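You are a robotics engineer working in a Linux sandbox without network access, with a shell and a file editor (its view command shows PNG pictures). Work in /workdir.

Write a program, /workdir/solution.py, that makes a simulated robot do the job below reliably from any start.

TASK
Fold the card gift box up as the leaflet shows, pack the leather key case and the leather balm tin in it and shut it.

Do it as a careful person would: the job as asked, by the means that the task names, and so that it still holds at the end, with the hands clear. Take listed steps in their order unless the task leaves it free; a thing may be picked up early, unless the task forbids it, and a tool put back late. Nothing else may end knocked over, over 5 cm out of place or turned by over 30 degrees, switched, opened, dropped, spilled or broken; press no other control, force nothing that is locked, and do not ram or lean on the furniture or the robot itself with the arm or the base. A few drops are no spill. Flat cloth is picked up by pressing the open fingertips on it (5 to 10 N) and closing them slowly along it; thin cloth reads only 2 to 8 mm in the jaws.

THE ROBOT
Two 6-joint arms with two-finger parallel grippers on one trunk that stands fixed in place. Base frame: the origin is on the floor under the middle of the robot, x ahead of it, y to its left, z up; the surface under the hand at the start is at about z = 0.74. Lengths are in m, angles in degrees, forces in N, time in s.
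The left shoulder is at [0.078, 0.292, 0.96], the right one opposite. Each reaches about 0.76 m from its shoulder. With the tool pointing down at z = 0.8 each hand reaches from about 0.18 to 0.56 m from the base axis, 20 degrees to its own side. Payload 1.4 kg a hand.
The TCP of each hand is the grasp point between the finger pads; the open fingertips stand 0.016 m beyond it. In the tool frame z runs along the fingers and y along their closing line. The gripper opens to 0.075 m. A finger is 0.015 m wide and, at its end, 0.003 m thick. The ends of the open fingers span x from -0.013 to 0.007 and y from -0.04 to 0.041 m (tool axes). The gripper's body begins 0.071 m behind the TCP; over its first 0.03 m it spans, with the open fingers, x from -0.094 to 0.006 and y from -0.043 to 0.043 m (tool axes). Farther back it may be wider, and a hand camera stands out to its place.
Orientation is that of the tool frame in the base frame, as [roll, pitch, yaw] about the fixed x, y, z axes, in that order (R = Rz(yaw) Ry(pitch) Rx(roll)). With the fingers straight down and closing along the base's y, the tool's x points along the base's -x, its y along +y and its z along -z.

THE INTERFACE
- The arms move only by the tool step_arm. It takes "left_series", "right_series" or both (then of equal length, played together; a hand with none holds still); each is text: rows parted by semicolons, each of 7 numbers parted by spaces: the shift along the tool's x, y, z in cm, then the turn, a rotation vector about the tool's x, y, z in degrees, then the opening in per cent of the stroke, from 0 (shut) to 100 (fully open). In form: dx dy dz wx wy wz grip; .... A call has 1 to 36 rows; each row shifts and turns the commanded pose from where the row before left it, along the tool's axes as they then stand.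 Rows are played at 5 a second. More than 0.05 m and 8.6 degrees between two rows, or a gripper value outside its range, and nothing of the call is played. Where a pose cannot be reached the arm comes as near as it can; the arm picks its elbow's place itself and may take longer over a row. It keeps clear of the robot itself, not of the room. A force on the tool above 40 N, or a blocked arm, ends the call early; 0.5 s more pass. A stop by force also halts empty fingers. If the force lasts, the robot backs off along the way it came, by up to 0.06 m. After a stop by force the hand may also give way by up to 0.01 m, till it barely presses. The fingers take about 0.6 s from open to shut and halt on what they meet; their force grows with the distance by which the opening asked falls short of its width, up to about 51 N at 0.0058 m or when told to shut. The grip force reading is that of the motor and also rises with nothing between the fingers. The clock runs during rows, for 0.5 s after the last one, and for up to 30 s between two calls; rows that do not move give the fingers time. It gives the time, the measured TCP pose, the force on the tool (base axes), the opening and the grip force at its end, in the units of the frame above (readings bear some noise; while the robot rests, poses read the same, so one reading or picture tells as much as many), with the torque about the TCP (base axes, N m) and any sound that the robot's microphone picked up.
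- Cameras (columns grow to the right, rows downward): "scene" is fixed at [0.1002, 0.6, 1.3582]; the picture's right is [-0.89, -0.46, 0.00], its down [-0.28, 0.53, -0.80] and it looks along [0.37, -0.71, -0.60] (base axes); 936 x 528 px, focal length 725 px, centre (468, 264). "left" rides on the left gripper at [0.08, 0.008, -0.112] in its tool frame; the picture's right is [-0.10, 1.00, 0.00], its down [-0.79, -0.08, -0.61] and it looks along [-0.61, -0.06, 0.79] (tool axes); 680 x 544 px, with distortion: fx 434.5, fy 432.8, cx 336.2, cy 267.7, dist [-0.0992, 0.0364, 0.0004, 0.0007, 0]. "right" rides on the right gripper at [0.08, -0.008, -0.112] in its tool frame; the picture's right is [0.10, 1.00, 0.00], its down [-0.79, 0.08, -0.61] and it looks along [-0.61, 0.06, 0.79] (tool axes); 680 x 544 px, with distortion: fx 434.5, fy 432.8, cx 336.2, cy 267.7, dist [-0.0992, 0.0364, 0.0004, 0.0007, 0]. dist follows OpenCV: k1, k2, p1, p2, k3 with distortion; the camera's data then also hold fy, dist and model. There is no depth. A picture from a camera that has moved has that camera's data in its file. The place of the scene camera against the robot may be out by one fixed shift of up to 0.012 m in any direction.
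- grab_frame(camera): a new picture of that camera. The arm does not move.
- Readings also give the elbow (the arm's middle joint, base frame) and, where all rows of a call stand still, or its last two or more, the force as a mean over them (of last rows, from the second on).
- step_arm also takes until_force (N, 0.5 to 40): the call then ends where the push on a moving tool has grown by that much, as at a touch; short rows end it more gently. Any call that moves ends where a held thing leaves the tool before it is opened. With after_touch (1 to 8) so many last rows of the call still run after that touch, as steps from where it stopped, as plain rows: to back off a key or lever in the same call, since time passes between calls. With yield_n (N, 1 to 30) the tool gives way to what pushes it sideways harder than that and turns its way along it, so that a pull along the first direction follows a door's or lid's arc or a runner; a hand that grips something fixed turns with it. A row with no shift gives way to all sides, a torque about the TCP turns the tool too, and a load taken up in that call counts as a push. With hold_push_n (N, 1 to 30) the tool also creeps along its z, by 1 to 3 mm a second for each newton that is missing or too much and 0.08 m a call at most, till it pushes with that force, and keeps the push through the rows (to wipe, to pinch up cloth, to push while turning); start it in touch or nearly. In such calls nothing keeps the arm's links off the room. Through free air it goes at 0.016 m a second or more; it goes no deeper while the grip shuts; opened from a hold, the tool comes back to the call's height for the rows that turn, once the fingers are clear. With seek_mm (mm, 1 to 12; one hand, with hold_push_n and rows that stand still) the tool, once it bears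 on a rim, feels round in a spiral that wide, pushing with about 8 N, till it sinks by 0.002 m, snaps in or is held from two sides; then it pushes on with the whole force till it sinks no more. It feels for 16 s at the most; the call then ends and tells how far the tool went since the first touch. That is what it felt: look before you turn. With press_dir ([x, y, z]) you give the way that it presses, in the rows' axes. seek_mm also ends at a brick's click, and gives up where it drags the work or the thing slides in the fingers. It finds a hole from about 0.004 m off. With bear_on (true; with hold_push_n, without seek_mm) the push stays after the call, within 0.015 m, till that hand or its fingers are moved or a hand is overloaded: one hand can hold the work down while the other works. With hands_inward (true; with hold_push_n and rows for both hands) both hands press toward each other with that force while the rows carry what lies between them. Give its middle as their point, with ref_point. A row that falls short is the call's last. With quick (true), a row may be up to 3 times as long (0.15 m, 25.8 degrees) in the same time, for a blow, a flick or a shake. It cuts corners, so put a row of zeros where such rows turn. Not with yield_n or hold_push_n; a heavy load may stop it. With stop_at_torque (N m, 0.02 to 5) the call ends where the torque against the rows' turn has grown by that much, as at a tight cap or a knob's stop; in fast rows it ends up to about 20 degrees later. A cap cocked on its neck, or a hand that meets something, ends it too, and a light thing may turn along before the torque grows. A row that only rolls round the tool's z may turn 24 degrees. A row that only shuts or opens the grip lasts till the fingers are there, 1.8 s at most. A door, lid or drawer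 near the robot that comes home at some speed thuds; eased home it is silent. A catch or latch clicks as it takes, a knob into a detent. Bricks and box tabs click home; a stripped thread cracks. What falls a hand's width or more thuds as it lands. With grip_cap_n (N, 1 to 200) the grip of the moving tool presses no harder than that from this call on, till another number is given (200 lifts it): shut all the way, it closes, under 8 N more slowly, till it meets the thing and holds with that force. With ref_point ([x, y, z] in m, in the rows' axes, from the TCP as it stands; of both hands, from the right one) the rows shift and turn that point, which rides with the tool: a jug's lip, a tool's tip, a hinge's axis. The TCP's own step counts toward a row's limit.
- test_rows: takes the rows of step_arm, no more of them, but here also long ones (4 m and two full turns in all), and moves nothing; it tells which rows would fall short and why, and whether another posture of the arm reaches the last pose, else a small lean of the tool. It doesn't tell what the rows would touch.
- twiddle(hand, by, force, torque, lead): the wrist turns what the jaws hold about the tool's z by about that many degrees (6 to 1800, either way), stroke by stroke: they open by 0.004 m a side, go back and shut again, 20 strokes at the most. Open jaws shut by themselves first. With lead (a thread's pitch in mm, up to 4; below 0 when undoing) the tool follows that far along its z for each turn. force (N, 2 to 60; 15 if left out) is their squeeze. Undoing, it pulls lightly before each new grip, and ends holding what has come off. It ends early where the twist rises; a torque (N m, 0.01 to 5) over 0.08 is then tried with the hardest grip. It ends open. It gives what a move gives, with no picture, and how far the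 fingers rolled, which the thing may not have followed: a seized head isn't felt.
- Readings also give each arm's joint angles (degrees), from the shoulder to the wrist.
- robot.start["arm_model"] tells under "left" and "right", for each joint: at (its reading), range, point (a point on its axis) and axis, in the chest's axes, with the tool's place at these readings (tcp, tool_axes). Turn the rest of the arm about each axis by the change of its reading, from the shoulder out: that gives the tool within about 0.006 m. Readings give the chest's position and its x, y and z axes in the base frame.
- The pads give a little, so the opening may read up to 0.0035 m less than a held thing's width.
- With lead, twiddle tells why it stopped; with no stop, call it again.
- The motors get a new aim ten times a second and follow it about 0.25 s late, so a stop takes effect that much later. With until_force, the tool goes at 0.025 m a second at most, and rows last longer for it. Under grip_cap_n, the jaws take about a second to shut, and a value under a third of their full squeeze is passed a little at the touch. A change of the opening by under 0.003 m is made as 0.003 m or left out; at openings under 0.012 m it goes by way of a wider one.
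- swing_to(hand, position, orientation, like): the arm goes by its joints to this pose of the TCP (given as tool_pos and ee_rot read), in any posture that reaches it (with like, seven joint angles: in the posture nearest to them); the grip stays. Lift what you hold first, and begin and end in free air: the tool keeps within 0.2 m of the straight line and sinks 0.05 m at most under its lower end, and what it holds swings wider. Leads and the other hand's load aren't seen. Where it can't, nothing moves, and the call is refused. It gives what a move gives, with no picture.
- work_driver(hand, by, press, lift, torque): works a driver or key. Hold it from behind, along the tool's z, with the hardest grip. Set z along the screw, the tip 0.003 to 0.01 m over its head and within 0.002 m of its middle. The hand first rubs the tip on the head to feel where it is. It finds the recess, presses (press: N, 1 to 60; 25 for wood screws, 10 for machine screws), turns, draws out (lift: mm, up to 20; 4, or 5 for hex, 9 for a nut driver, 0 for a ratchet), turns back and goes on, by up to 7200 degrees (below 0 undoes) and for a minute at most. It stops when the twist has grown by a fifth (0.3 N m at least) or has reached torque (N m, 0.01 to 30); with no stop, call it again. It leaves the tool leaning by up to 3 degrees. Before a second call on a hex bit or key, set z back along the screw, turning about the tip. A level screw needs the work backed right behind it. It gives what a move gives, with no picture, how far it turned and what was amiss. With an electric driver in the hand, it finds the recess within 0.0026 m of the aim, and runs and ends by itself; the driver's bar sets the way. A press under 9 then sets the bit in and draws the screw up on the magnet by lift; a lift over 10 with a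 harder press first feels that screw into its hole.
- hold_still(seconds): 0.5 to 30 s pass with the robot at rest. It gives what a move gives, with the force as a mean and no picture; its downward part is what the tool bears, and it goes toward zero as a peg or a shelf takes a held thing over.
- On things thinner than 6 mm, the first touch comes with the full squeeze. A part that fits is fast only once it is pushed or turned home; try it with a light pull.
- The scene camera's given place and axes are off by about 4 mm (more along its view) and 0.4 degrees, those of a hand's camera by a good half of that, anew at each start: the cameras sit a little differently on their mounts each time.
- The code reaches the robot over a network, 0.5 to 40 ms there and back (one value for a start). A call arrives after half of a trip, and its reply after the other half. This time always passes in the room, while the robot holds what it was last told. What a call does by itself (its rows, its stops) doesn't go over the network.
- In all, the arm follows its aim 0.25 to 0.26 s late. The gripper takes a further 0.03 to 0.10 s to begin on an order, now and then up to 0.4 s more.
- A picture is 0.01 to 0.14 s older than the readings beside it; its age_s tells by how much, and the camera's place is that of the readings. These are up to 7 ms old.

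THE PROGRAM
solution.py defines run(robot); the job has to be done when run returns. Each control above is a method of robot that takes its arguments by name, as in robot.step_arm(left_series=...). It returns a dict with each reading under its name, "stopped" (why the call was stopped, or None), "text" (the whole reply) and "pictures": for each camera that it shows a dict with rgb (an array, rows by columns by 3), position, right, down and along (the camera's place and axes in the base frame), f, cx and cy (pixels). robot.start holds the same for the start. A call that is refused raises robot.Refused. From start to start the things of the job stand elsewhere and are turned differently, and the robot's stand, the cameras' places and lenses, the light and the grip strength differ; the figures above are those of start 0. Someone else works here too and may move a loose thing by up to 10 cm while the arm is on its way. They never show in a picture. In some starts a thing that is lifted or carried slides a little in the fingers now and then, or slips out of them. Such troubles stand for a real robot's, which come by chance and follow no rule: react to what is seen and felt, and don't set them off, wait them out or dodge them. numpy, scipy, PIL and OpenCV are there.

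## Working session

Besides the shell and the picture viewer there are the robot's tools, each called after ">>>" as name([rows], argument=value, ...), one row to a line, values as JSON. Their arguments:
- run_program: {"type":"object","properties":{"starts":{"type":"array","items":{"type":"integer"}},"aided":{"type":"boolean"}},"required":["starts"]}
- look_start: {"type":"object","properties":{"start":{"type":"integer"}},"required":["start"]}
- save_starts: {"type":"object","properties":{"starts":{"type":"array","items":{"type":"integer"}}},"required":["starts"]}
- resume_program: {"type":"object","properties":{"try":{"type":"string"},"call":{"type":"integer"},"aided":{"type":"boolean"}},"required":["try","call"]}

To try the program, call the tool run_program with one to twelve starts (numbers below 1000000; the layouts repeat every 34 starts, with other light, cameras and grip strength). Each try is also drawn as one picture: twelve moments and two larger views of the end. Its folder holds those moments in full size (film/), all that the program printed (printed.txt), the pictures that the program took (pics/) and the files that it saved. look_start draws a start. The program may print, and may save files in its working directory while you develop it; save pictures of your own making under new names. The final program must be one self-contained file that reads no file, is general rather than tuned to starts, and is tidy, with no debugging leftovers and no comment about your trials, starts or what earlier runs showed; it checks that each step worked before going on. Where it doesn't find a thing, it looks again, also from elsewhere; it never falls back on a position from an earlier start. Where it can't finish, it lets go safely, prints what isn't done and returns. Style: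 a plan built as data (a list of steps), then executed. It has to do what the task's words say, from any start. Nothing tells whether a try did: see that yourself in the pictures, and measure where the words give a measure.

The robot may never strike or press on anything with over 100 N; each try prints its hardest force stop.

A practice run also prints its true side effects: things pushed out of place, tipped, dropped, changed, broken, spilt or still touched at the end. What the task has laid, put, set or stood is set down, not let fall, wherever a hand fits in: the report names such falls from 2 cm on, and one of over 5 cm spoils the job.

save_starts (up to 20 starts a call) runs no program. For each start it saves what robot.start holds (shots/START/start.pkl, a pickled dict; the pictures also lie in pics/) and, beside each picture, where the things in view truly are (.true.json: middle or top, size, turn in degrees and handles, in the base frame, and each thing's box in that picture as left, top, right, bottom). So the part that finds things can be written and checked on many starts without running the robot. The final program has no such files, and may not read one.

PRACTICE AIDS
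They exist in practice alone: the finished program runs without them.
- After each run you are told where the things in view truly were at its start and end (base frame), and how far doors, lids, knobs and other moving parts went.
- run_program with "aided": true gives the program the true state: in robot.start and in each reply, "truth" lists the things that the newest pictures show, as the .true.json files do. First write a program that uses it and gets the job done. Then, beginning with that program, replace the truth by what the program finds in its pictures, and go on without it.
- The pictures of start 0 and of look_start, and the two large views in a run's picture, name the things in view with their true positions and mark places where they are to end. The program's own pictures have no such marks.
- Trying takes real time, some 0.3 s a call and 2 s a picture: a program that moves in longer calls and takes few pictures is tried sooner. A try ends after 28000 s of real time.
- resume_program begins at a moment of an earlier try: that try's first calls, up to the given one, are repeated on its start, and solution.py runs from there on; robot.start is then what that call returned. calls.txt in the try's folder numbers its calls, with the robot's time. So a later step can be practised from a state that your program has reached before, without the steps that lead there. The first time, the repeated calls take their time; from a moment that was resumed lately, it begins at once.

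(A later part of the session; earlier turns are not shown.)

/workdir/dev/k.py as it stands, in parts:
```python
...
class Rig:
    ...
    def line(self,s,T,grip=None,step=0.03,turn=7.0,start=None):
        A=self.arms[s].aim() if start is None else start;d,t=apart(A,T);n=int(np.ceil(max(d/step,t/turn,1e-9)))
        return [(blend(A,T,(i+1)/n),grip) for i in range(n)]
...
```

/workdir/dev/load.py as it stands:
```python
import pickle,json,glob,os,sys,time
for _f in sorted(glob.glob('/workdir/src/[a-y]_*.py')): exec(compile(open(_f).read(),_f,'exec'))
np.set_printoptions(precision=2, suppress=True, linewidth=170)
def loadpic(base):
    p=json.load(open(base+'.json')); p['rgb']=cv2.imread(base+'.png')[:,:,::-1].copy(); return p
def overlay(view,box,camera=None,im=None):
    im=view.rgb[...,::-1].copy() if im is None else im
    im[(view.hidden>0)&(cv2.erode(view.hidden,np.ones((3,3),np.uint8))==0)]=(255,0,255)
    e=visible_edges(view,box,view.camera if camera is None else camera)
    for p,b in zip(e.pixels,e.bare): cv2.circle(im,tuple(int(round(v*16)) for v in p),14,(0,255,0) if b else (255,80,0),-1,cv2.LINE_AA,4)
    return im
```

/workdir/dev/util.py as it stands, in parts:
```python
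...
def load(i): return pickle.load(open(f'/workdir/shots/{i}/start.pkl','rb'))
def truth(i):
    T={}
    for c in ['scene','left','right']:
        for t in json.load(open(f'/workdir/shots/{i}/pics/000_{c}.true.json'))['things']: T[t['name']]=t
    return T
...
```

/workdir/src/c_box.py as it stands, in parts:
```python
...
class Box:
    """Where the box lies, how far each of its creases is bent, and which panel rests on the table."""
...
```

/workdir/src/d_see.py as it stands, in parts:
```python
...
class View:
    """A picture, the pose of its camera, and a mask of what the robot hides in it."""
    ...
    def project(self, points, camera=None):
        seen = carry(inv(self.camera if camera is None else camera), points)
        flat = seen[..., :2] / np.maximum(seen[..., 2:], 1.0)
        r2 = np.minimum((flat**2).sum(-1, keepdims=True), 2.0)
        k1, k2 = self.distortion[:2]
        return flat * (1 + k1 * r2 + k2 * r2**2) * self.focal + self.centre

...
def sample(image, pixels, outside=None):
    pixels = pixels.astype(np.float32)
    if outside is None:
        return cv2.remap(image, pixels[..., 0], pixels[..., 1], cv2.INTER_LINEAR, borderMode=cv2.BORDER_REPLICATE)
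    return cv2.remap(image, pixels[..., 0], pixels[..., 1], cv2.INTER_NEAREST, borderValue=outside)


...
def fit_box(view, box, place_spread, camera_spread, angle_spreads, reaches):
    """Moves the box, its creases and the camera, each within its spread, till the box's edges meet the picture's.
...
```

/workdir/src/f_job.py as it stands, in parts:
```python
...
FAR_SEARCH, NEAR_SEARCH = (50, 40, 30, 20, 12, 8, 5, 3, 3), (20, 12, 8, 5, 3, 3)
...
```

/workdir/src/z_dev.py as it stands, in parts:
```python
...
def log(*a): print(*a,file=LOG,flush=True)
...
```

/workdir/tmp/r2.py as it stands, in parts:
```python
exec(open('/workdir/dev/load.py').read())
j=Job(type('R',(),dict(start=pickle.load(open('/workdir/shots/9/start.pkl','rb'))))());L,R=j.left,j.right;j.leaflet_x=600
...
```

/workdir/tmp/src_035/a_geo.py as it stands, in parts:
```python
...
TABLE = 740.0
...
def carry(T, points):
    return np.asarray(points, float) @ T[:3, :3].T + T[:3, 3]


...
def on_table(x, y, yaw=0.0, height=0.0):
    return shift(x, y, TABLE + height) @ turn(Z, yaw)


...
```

View /workdir/tmp/a.png

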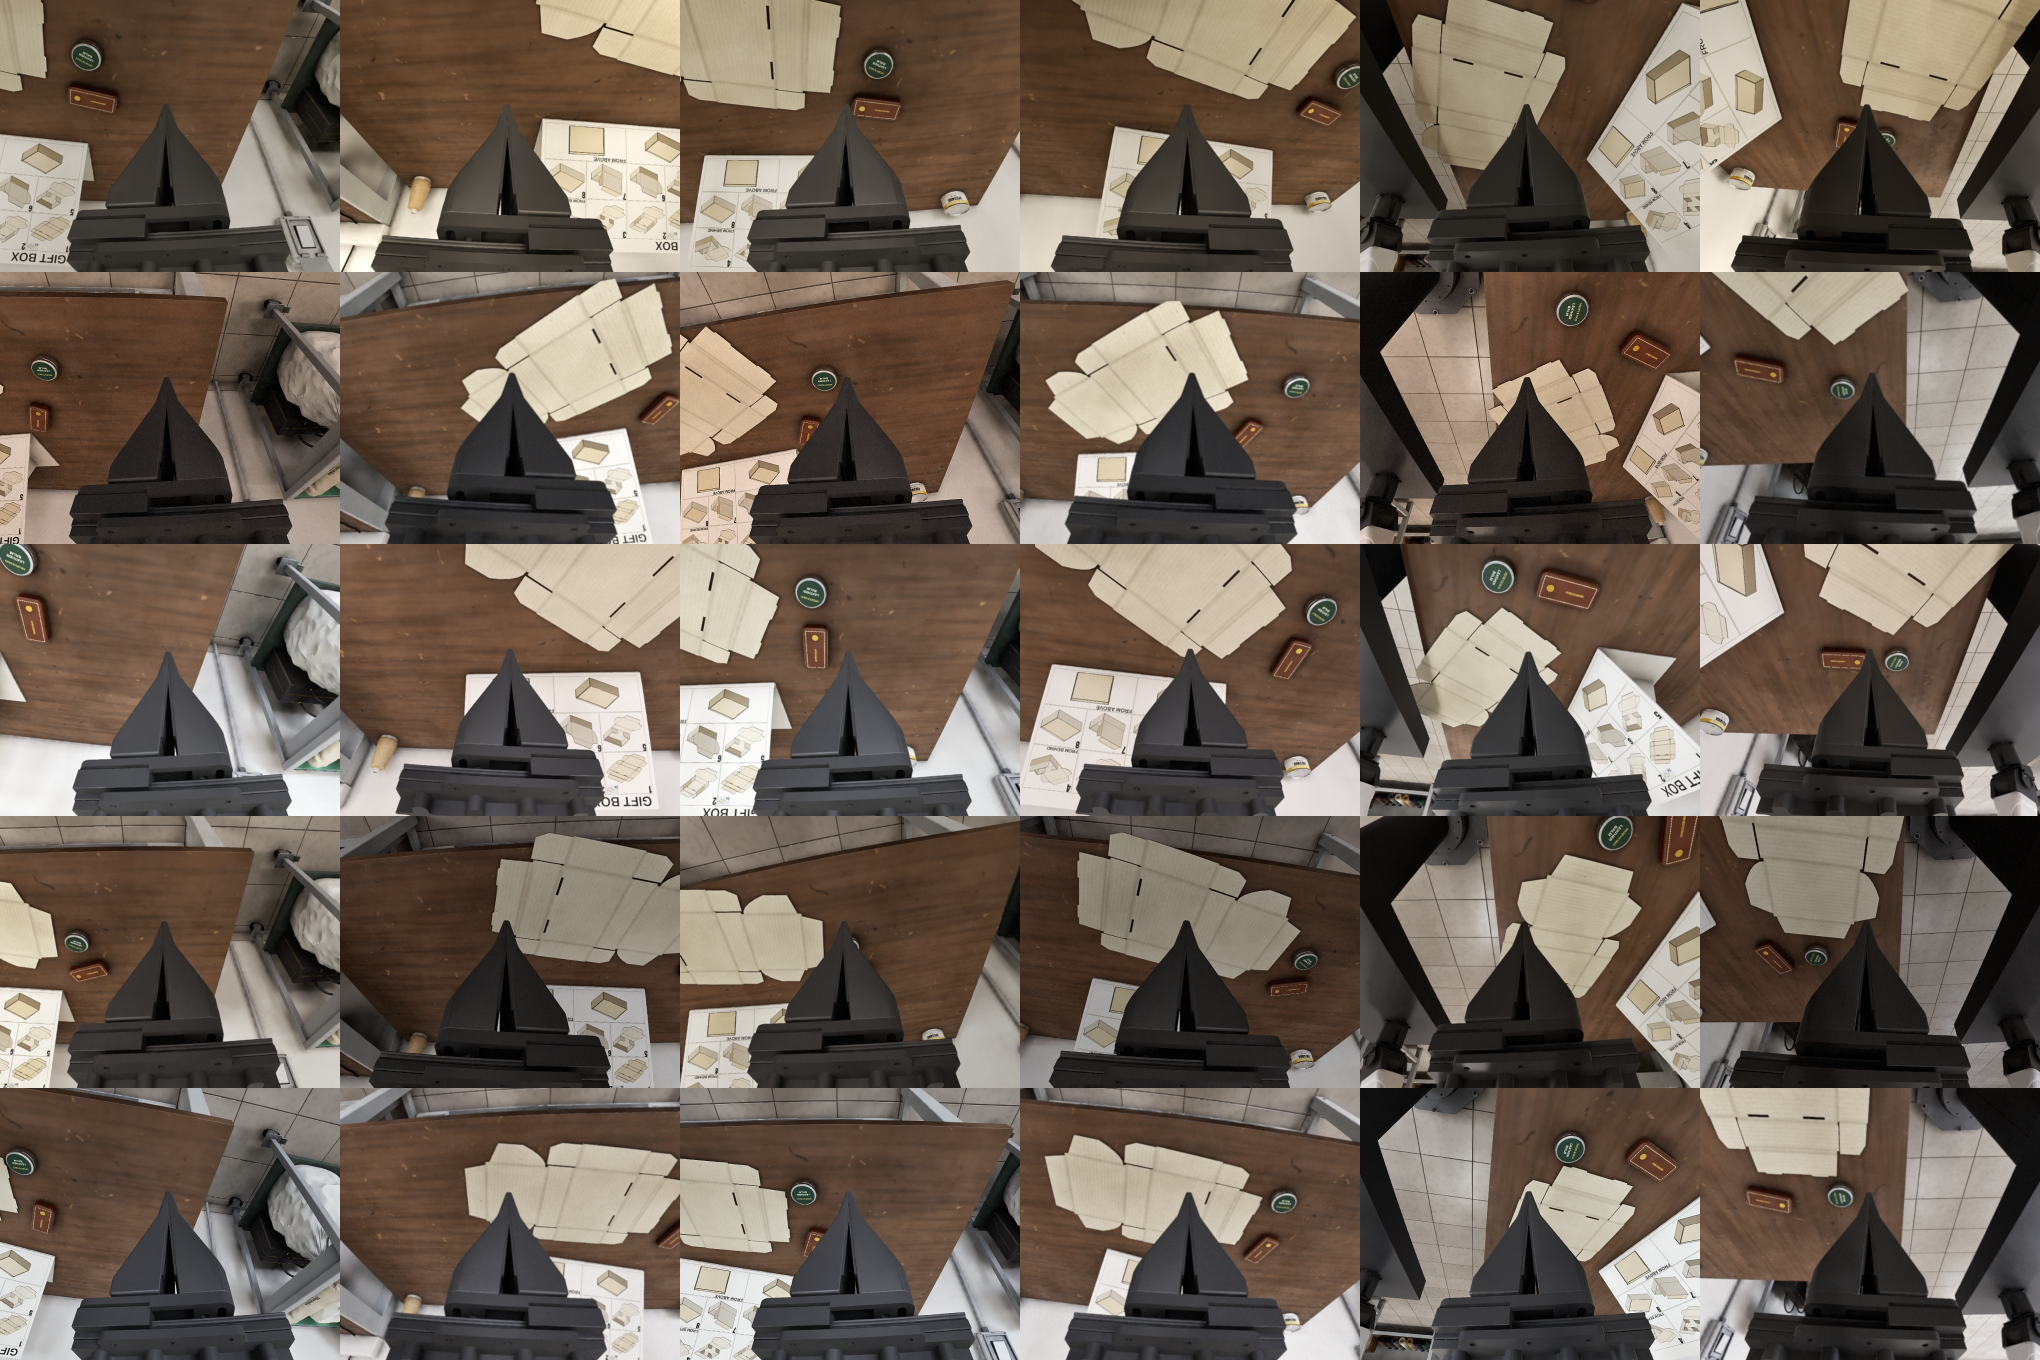

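```bash
cd /workdir; cat >> dev/load.py <<'E'
def loadview(f):
    d=pickle.load(open(f,'rb'));w=d['view'];v=View(dict(rgb=w['rgb'],f=w['focal'][0],fy=w['focal'][1],cx=w['centre'][0]+.5,cy=w['centre'][1]+.5,dist=w['distortion']),w['camera']);v.hidden=w['hidden']
    return v,(Box(*d['true']) if d.get('true') else None),(Box(*d['prior']) if d['prior'] else None),d
E
cat > tmp/t.py <<'E'
exec(open('/workdir/dev/load.py').read())
xs,ys=np.arange(850,50,-4.),np.arange(650,-650,-4.)
G=np.stack(np.broadcast_arrays(xs[:,None],ys[None],TABLE),-1)
out=[]
for s in (0,2,3,6,10,13,20,23,24,26,27,31):
    M=[]
    for f in sorted(glob.glob(f'runs/045_start{s}/views/*')):
        v,t,p,d=loadview(f);rgb=v.rgb.astype(np.float32)
        brown=(rgb[...,0]>1.25*rgb[...,1])&(rgb[...,1]>15);tab=np.median(rgb[brown],0)
        px=v.project(G);im=sample(rgb/tab.astype(np.float32),px);im[sample(v.hidden,px,1)>0]=np.nan;M.append(im)
        if s in(0,6,26): print(s,tab,np.percentile(rgb[...,1],85))
    m=np.nan_to_num(np.nanmedian(M,0));im=np.clip(m[...,::-1]*(45,65,95),0,255).astype(np.uint8).copy()
    for x in range(100,900,100): cv2.line(im,(0,int((850-x)/4)),(8,int((850-x)/4)),(0,255,0))
    for y in range(-600,700,100): cv2.line(im,(int((650-y)/4),190),(int((650-y)/4),200),(0,255,0))
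    cv2.putText(im,str(s),(12,14),0,.5,(0,255,255),1);out.append(im)
cv2.imwrite('tmp/a.png',cv2.resize(np.vstack([np.hstack(out[k:k+3]) for k in range(0,12,3)]),None,fx=1.6,fy=1.6))
E
python3 tmp/t.py 2>/dev/null
```

```text
0 [86. 62. 43.] 170.0
0 [97. 68. 45.] 212.0
0 [90. 65. 46.] 180.0
0 [83. 58. 38.] 183.0
0 [76. 54. 36.] 171.0
0 [92. 66. 45.] 187.0
6 [87. 58. 40.] 128.0
6 [99. 72. 53.] 213.0
6 [96. 64. 44.] 176.0
6 [100.  74.  56.] 208.0
6 [91. 61. 42.] 165.0
6 [87. 64. 48.] 174.0
26 [93. 67. 48.] 169.0
26 [65. 45. 33.] 141.0
26 [83. 59. 43.] 178.0
26 [63. 44. 32.] 135.0
26 [85. 61. 44.] 175.0
26 [64. 45. 34.] 135.0
```

View /workdir/tmp/a.png

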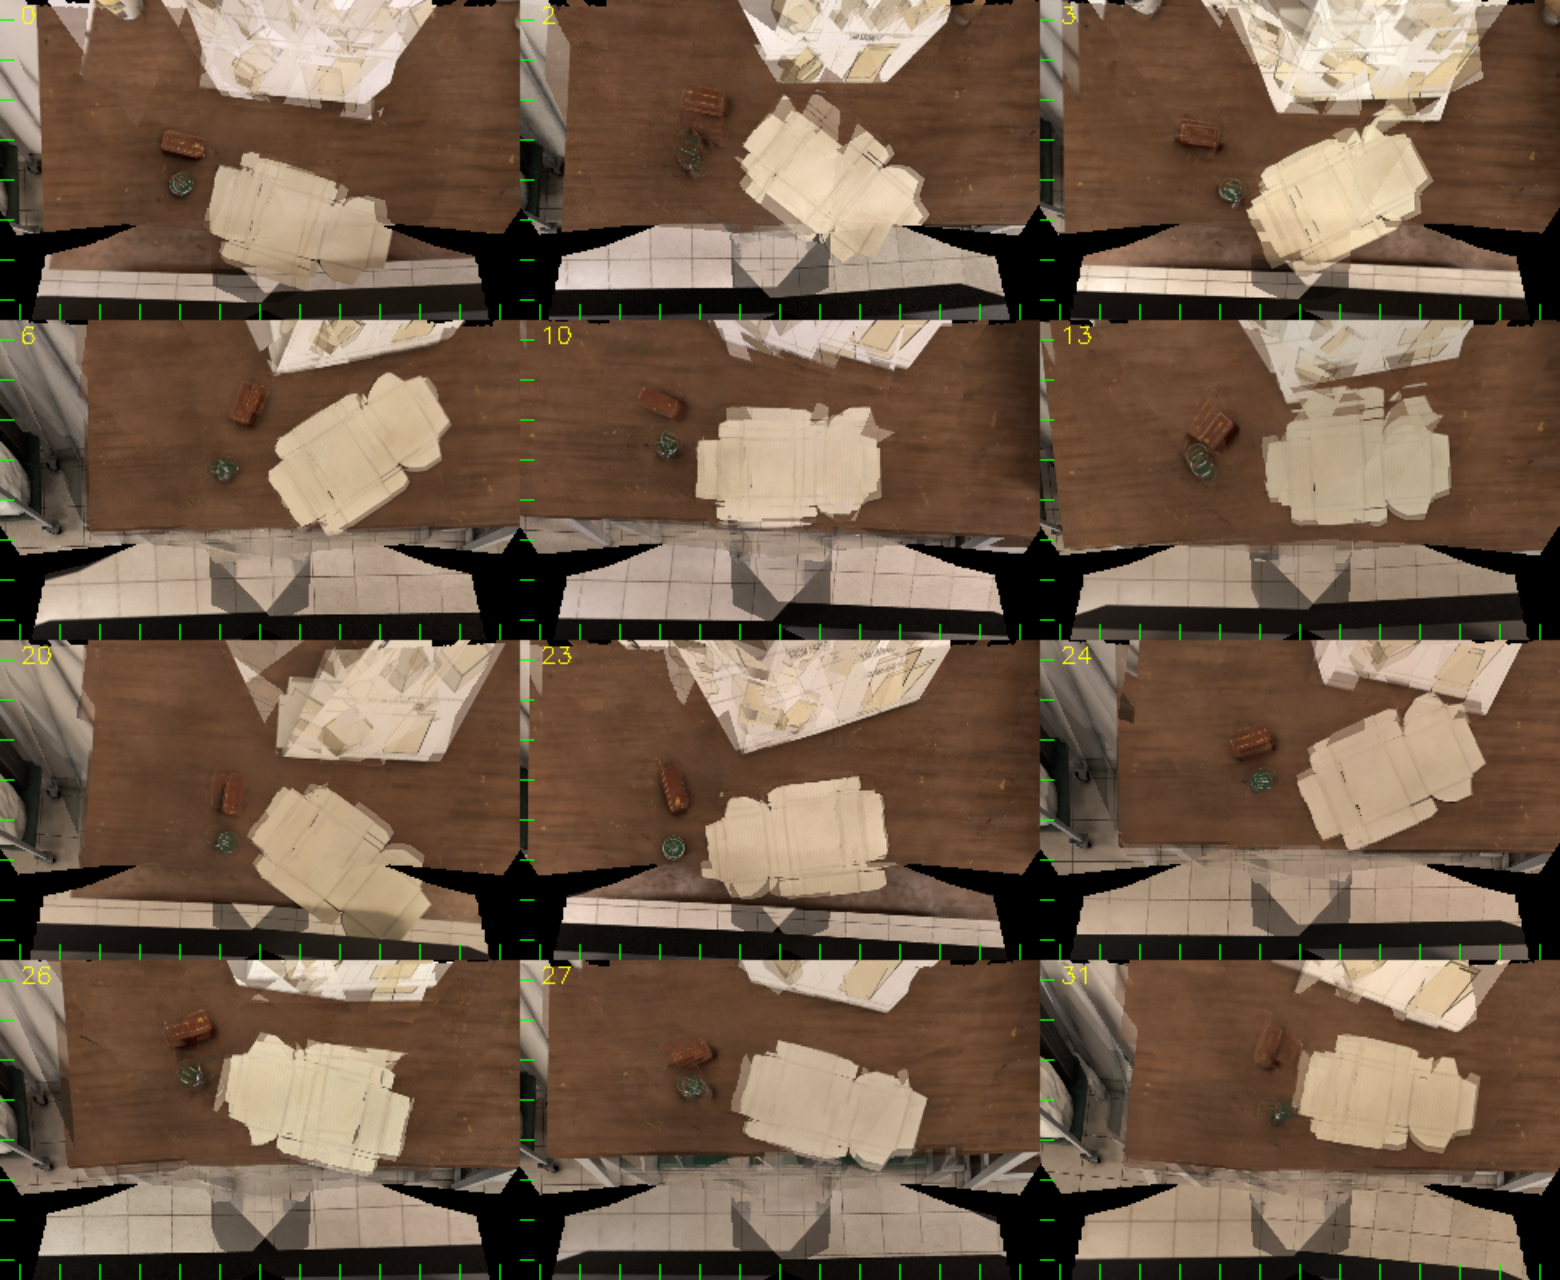

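```bash
cd /workdir; for d in runs/0[2-4]*_start9; do echo $d $(ls $d/views 2>/dev/null | tr -d '.pkl' | tr '\n' ' '); done; cat > tmp/t.py <<'E'
exec(open('/workdir/dev/load.py').read())
fs=[f for r in('023','029','035','037','038','043','044') for f in sorted(glob.glob(f'runs/{r}_start9/views/*'))]
fs=fs[::max(1,len(fs)//15)][:15];out=[]
for f in fs:
    v,t,p,d=loadview(f);rgb=cv2.GaussianBlur(v.rgb.astype(np.float32),(0,0),1)
    brown=(rgb[...,0]>1.25*rgb[...,1])&(rgb[...,1]>15);tab=np.median(rgb[brown],0)
    l=np.log((rgb+3)/(tab+3));ch=l[...,1]-l[...,0]
    a=np.clip(ch/.25,0,1);b=np.clip(l[...,1]/.7,0,1)
    im=np.hstack([overlay(v,t),np.uint8(np.dstack([a,b,b])*255)]);cv2.putText(im,f[5:8]+f[-8:-4],(5,25),0,.9,(0,255,255),2)
    out.append(cv2.resize(im,None,fx=.48,fy=.48,interpolation=cv2.INTER_AREA))
cv2.imwrite('tmp/a.png',np.vstack([np.hstack(out[k:k+3]) for k in range(0,15,3)]))
E
python3 tmp/t.py
```

```text
runs/020_start9
runs/021_start9
runs/022_start9 053 063 069 071 081 087
runs/023_start9 052 065 067 081 088 101 111 118 131 139
runs/024_start9 143 154 162
runs/025_start9 143 151 156 161 166 171 182 192
runs/026_start9 205 206
runs/027_start9 192
runs/028_start9
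runs/029_start9 147 156 170
runs/030_start9 174
runs/031_start9 173 177 180
runs/032_start9 180
runs/033_start9 182 185
runs/034_start9 186 187 199 202
runs/035_start9 181 191
runs/036_start9 197 201 205 209 212 218 220 222 224 227 230 238 240 242 244 247 250 255 257 259 261 264
runs/037_start9 197 201 203 205 207 211 215 218 224 226 228 230 233 237 240
runs/038_start9 242 249 251 253 255 258 262 265 268 276 278 280 282 285 289 292 296
runs/039_start9 304 307 313 316 321 323 325 327 329 331 333
runs/040_start9 301 303 305 307 309 311 313
runs/041_start9 316 318 320 322 324 332 334
runs/042_start9 303 305 307 309 311 319 321
runs/043_start9 268 276 278 280 282 285 289 292 296 306 311 314 320 322
runs/044_start9 311 320 326 328
```

View /workdir/tmp/a.png

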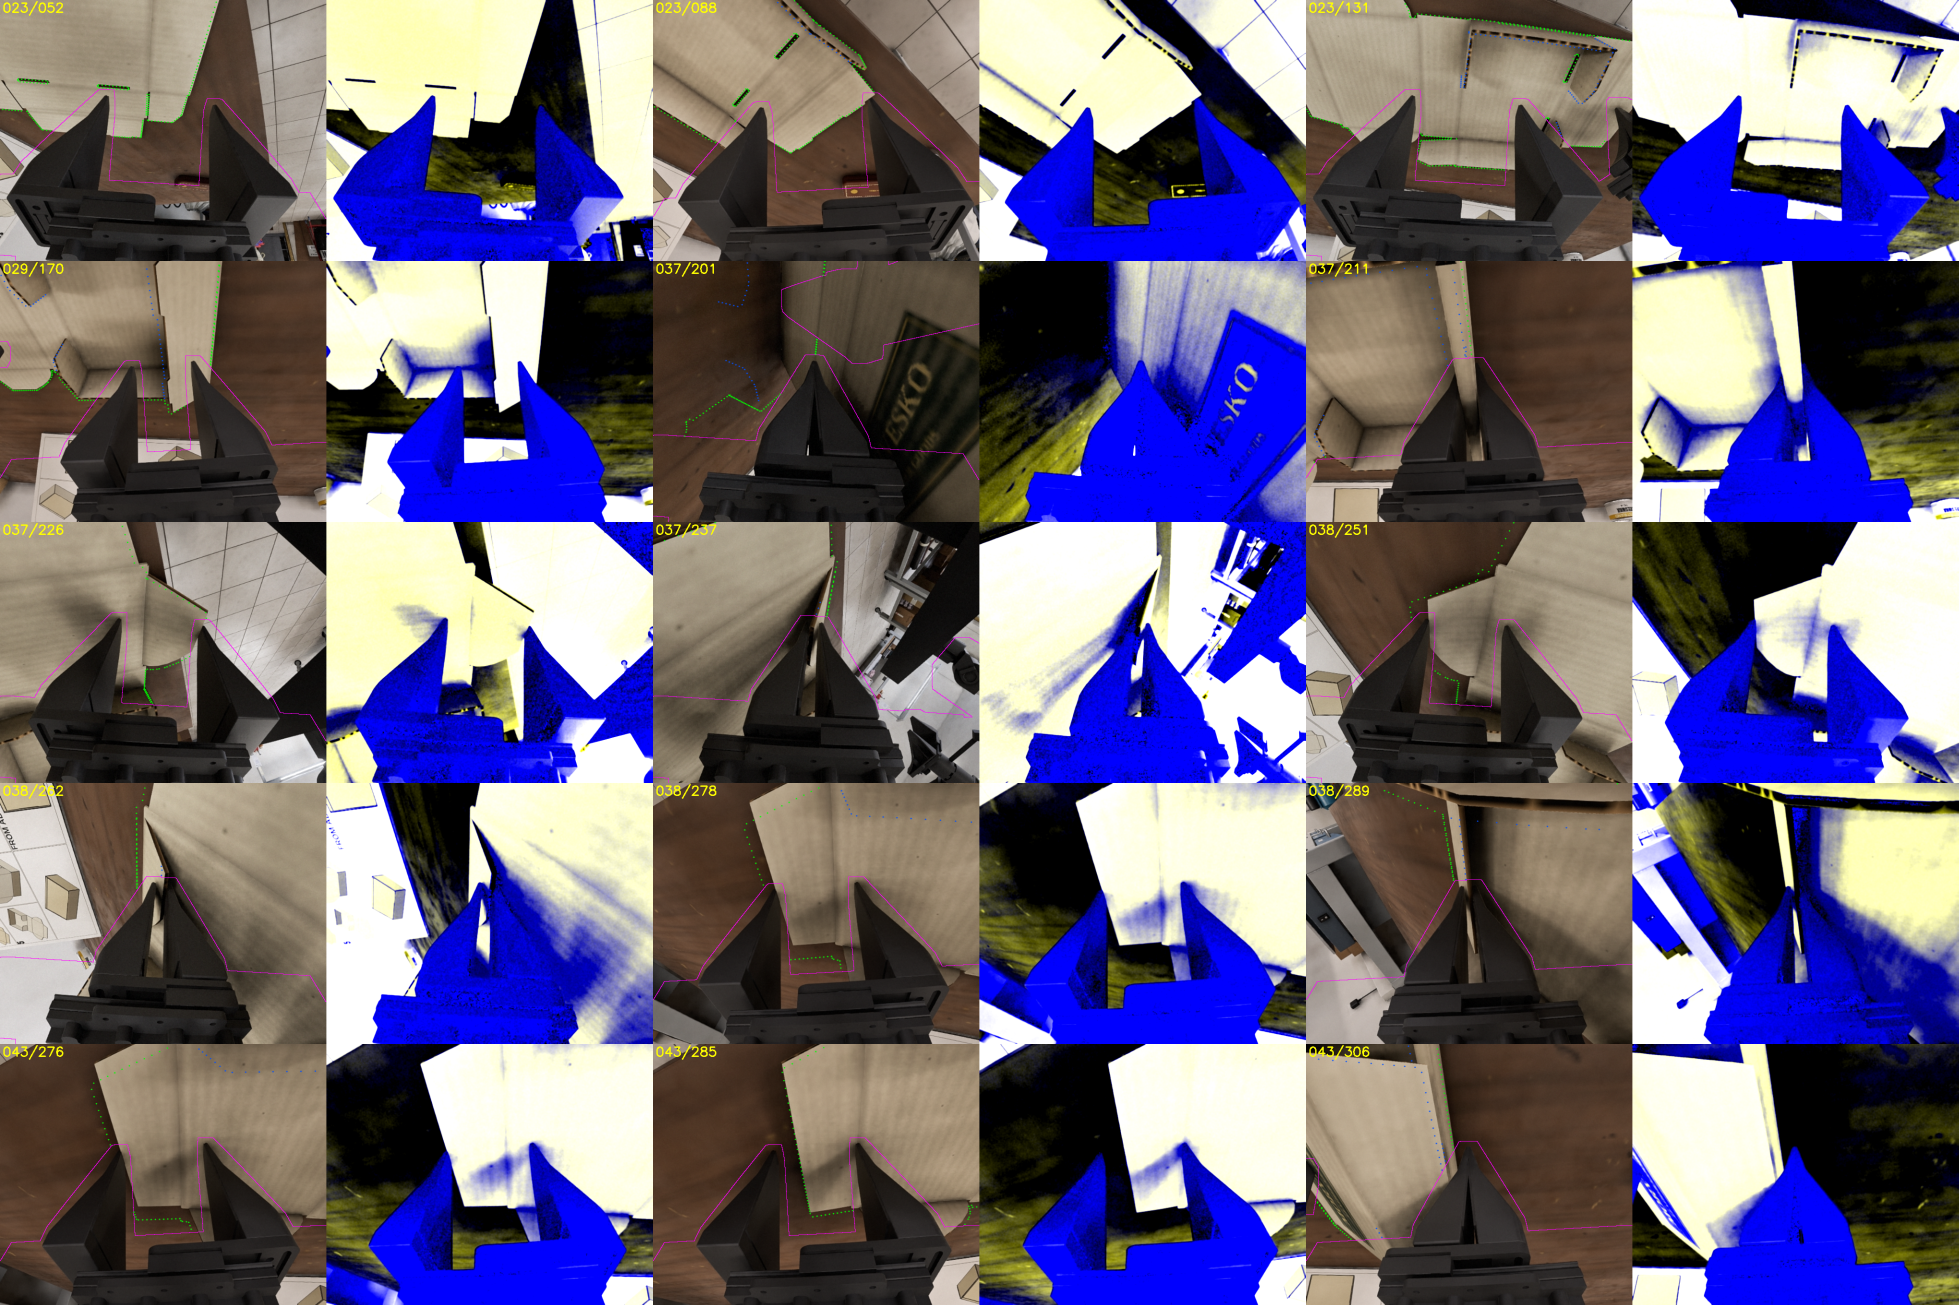

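```bash
cd /workdir; mkdir -p tmp/src_044; cp src/* tmp/src_044/; cat runs/044_start9/log.txt | sed 's/s+=[0-9]* fe+=[0-9]*//; s/s-=.*fe-=[0-9]*//' | cut -c1-260; cat > tmp/t.py <<'E'
exec(open('/workdir/dev/load.py').read())
sys.path.insert(0,'/workdir/dev');import util
out=[]
for s,k in ((0,0),(0,2),(6,4),(20,2),(20,4),(26,4),(31,4),(3,0)):
    v,t,p,d=loadview(sorted(glob.glob(f'runs/045_start{s}/views/*'))[k]);f=fit_box(v,t,(.01,.01),(15,5),{},FAR_SEARCH)
    if f.share>.7: v.camera=f.camera
    T=util.truth(s);row=[]
    for n in('key case','balm tin'):
        th=T['leather '+n];P=on_table(*np.array(th['centre'][:2])*1000,th['yaw'],20.5)
        u=np.arange(-70,70,.5);G=carry(P,np.stack(np.broadcast_arrays(u[None],-u[40:-40,None],0.),-1))
        row.append(sample(v.rgb,v.project(G))[...,::-1])
    out.append(np.hstack(row));print(s,k,f.share)
cv2.imwrite('tmp/a.png',np.vstack([np.hstack(out[k:k+2]) for k in range(0,8,2)]))
E
python3 tmp/t.py
```

```text
  303 low l tip[  4.2 -63.4  47.2] aim[  0. -61.  54.] F[-1.9  0.4 14.9] g0.0/39 r tip[15.7  9.9 85.7] aim[15.   1.9 87.8] F[1.3 4.3 3. ] g0.0/40 | 399.8 21.8 180.0 fr=89 to=88 in=91 ba=90 li=60 fl=59  be+=90 w+=90  be-=90 w-=95 
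  306 settled l tip[  4.3 -63.2  47.2] aim[  0.  -60.8  54. ] F[-1.5 -0.4 15.6] g0.0/39 r tip[16.   9.1 85.6] aim[15.   2.1 87.8] F[4.2 8.9 5.4] g0.0/39 | 399.8 22.0 180.0 fr=89 to=88 in=91 ba=90 li=60 fl=59  be+=90 w+=90  be-=90 w-=95 
  311 look l 0.40 395.4 29.4 179.4 li=54 fl=61 | true 400.6 42.0 179.9 li=55 fl=71
  311 ready l tip[  1.6 -83.3  60.6] aim[  1.  -81.8  60. ] F[-1.6  0.2 -0.6] g0.0/39 r tip[16.4 13.3 89.9] aim[15.7 22.2 87.8] F[4.4 4.  2.7] g0.0/40 | 400.6 42.0 179.9 fr=89 to=88 in=91 ba=90 li=55 fl=71  be+=90 w+=90  be-=90 w-=95 
SAVED ready 311 t=632
  312 horn l tip[  0.6 -56.3  56.9] aim[  0.2 -53.4  60. ] F[ 3.3 -3.7 -1.8] g0.0/40 r tip[16.  12.6 89.1] aim[15.7 22.8 87.8] F[0.7 3.  3.7] g0.0/40 | 400.6 42.6 179.7 fr=89 to=88 in=91 ba=90 li=56 fl=94  be+=90 w+=90  be-=90 w-=95 
  314 horn l tip[  0.2 -52.6  59.6] aim[  0.2 -51.6  60. ] F[ 3.2 -5.5 -2.4] g0.0/39 r tip[16.6 13.4 90.6] aim[15.7 24.6 87.8] F[-1.2  3.3  4.3] g0.0/39 | 400.6 44.4 179.7 fr=89 to=88 in=91 ba=90 li=54 fl=98  be+=90 w+=90  be-=90 w-=95 
  315 lowered l tip[  0.8 -33.5  59.7] aim[  1.9 -32.4  60. ] F[ 0.8 -4.4 -3.5] g0.0/40 r tip[16.4 14.6 89.8] aim[16.7 17.5 73.6] F[ 3.8  9.1 11.6] g0.0/39 | 402.4 63.6 179.7 fr=89 to=88 in=91 ba=90 li=53 fl=125  be+=90 w+=90  be-=90 w-=95 
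  318 lowered l tip[  2.7 -46.6  57.1] aim[  3.  -37.2  60. ] F[-7.1 -4.8 -3.9] g0.0/39 r tip[16.4 11.  68.3] aim[17.4 12.8 73.6] F[-0.2  6.8 13.9] g0.0/39 | 403.2 58.8 179.2 fr=89 to=88 in=91 ba=86 li=78 fl=113  be+=89 w+=90  be-=89 w-=95 
  320 away l tip[   1.9 -113.8  114.7] aim[   1.9 -115.2  110. ] F[ 6.8  1.5 -1.1] g0.0/39 r tip[15.8  6.9 53.5] aim[15.9 10.7 73.6] F[1.3 1.4 5.4] g0.0/39 | 401.6 56.8 179.4 fr=89 to=88 in=91 ba=88 li=93 fl=87  be+=90 w+=90  be-=90 w-=95 
SAVED tucked 320 t=642
  321 press172 3 r tip[15.4  4.4 50.4] aim[15.9  8.6 64.8] F[1.1 3.5 7.5] g0.0/39 | 401.6 56.8 179.4 fr=89 to=88 in=91 ba=90 li=93 fl=88  be+=90 w+=90  be-=90 w-=95 
  322 press180 4 r tip[15.3  4.4 49.7] aim[15.9  7.6 54.5] F[ 1.7  4.6 11.7] g0.0/39 | 401.6 57.0 179.4 fr=89 to=88 in=91 ba=90 li=93 fl=88  be+=90 w+=90  be-=90 w-=95 
  323 press183 10 r tip[16.4  4.6 47.8] aim[15.9  7.6 50.6] F[-2.2  2.8 19.2] g0.0/39 | 401.6 57.0 179.4 fr=89 to=88 in=91 ba=90 li=93 fl=88  be+=90 w+=90  be-=90 w-=95 
SAVED pressed 324 t=650
  325 off r tip[17.6  7.6 63.4] aim[16.4 11.8 80.6] F[ 4.   3.  -1.8] g0.0/39 | 402.2 61.2 179.2 fr=89 to=88 in=91 ba=88 li=95 fl=85  be+=90 w+=90  be-=90 w-=95 
  326 off r tip[17.6  7.6 63.4] aim[16.4 11.8 80.6] F[ 4.   3.  -1.8] g0.0/39 | 402.2 61.2 179.2 fr=89 to=88 in=91 ba=88 li=95 fl=85  be+=90 w+=90  be-=90 w-=95 
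  328 later r tip[18.1  6.5 64.4] aim[16.4 11.8 80.6] F[ 0.2  0.4 -1. ] g0.0/39 | 402.2 61.2 179.2 fr=89 to=88 in=91 ba=88 li=95 fl=85  be+=90 w+=90  be-=90 w-=95 
0 0 1.0
0 2 0.9947089947089947
6 4 0.983402489626556
20 2 1.0
20 4 0.6654545454545454
26 4 0.9950980392156863
31 4 1.0
3 0 0.987012987012987
```

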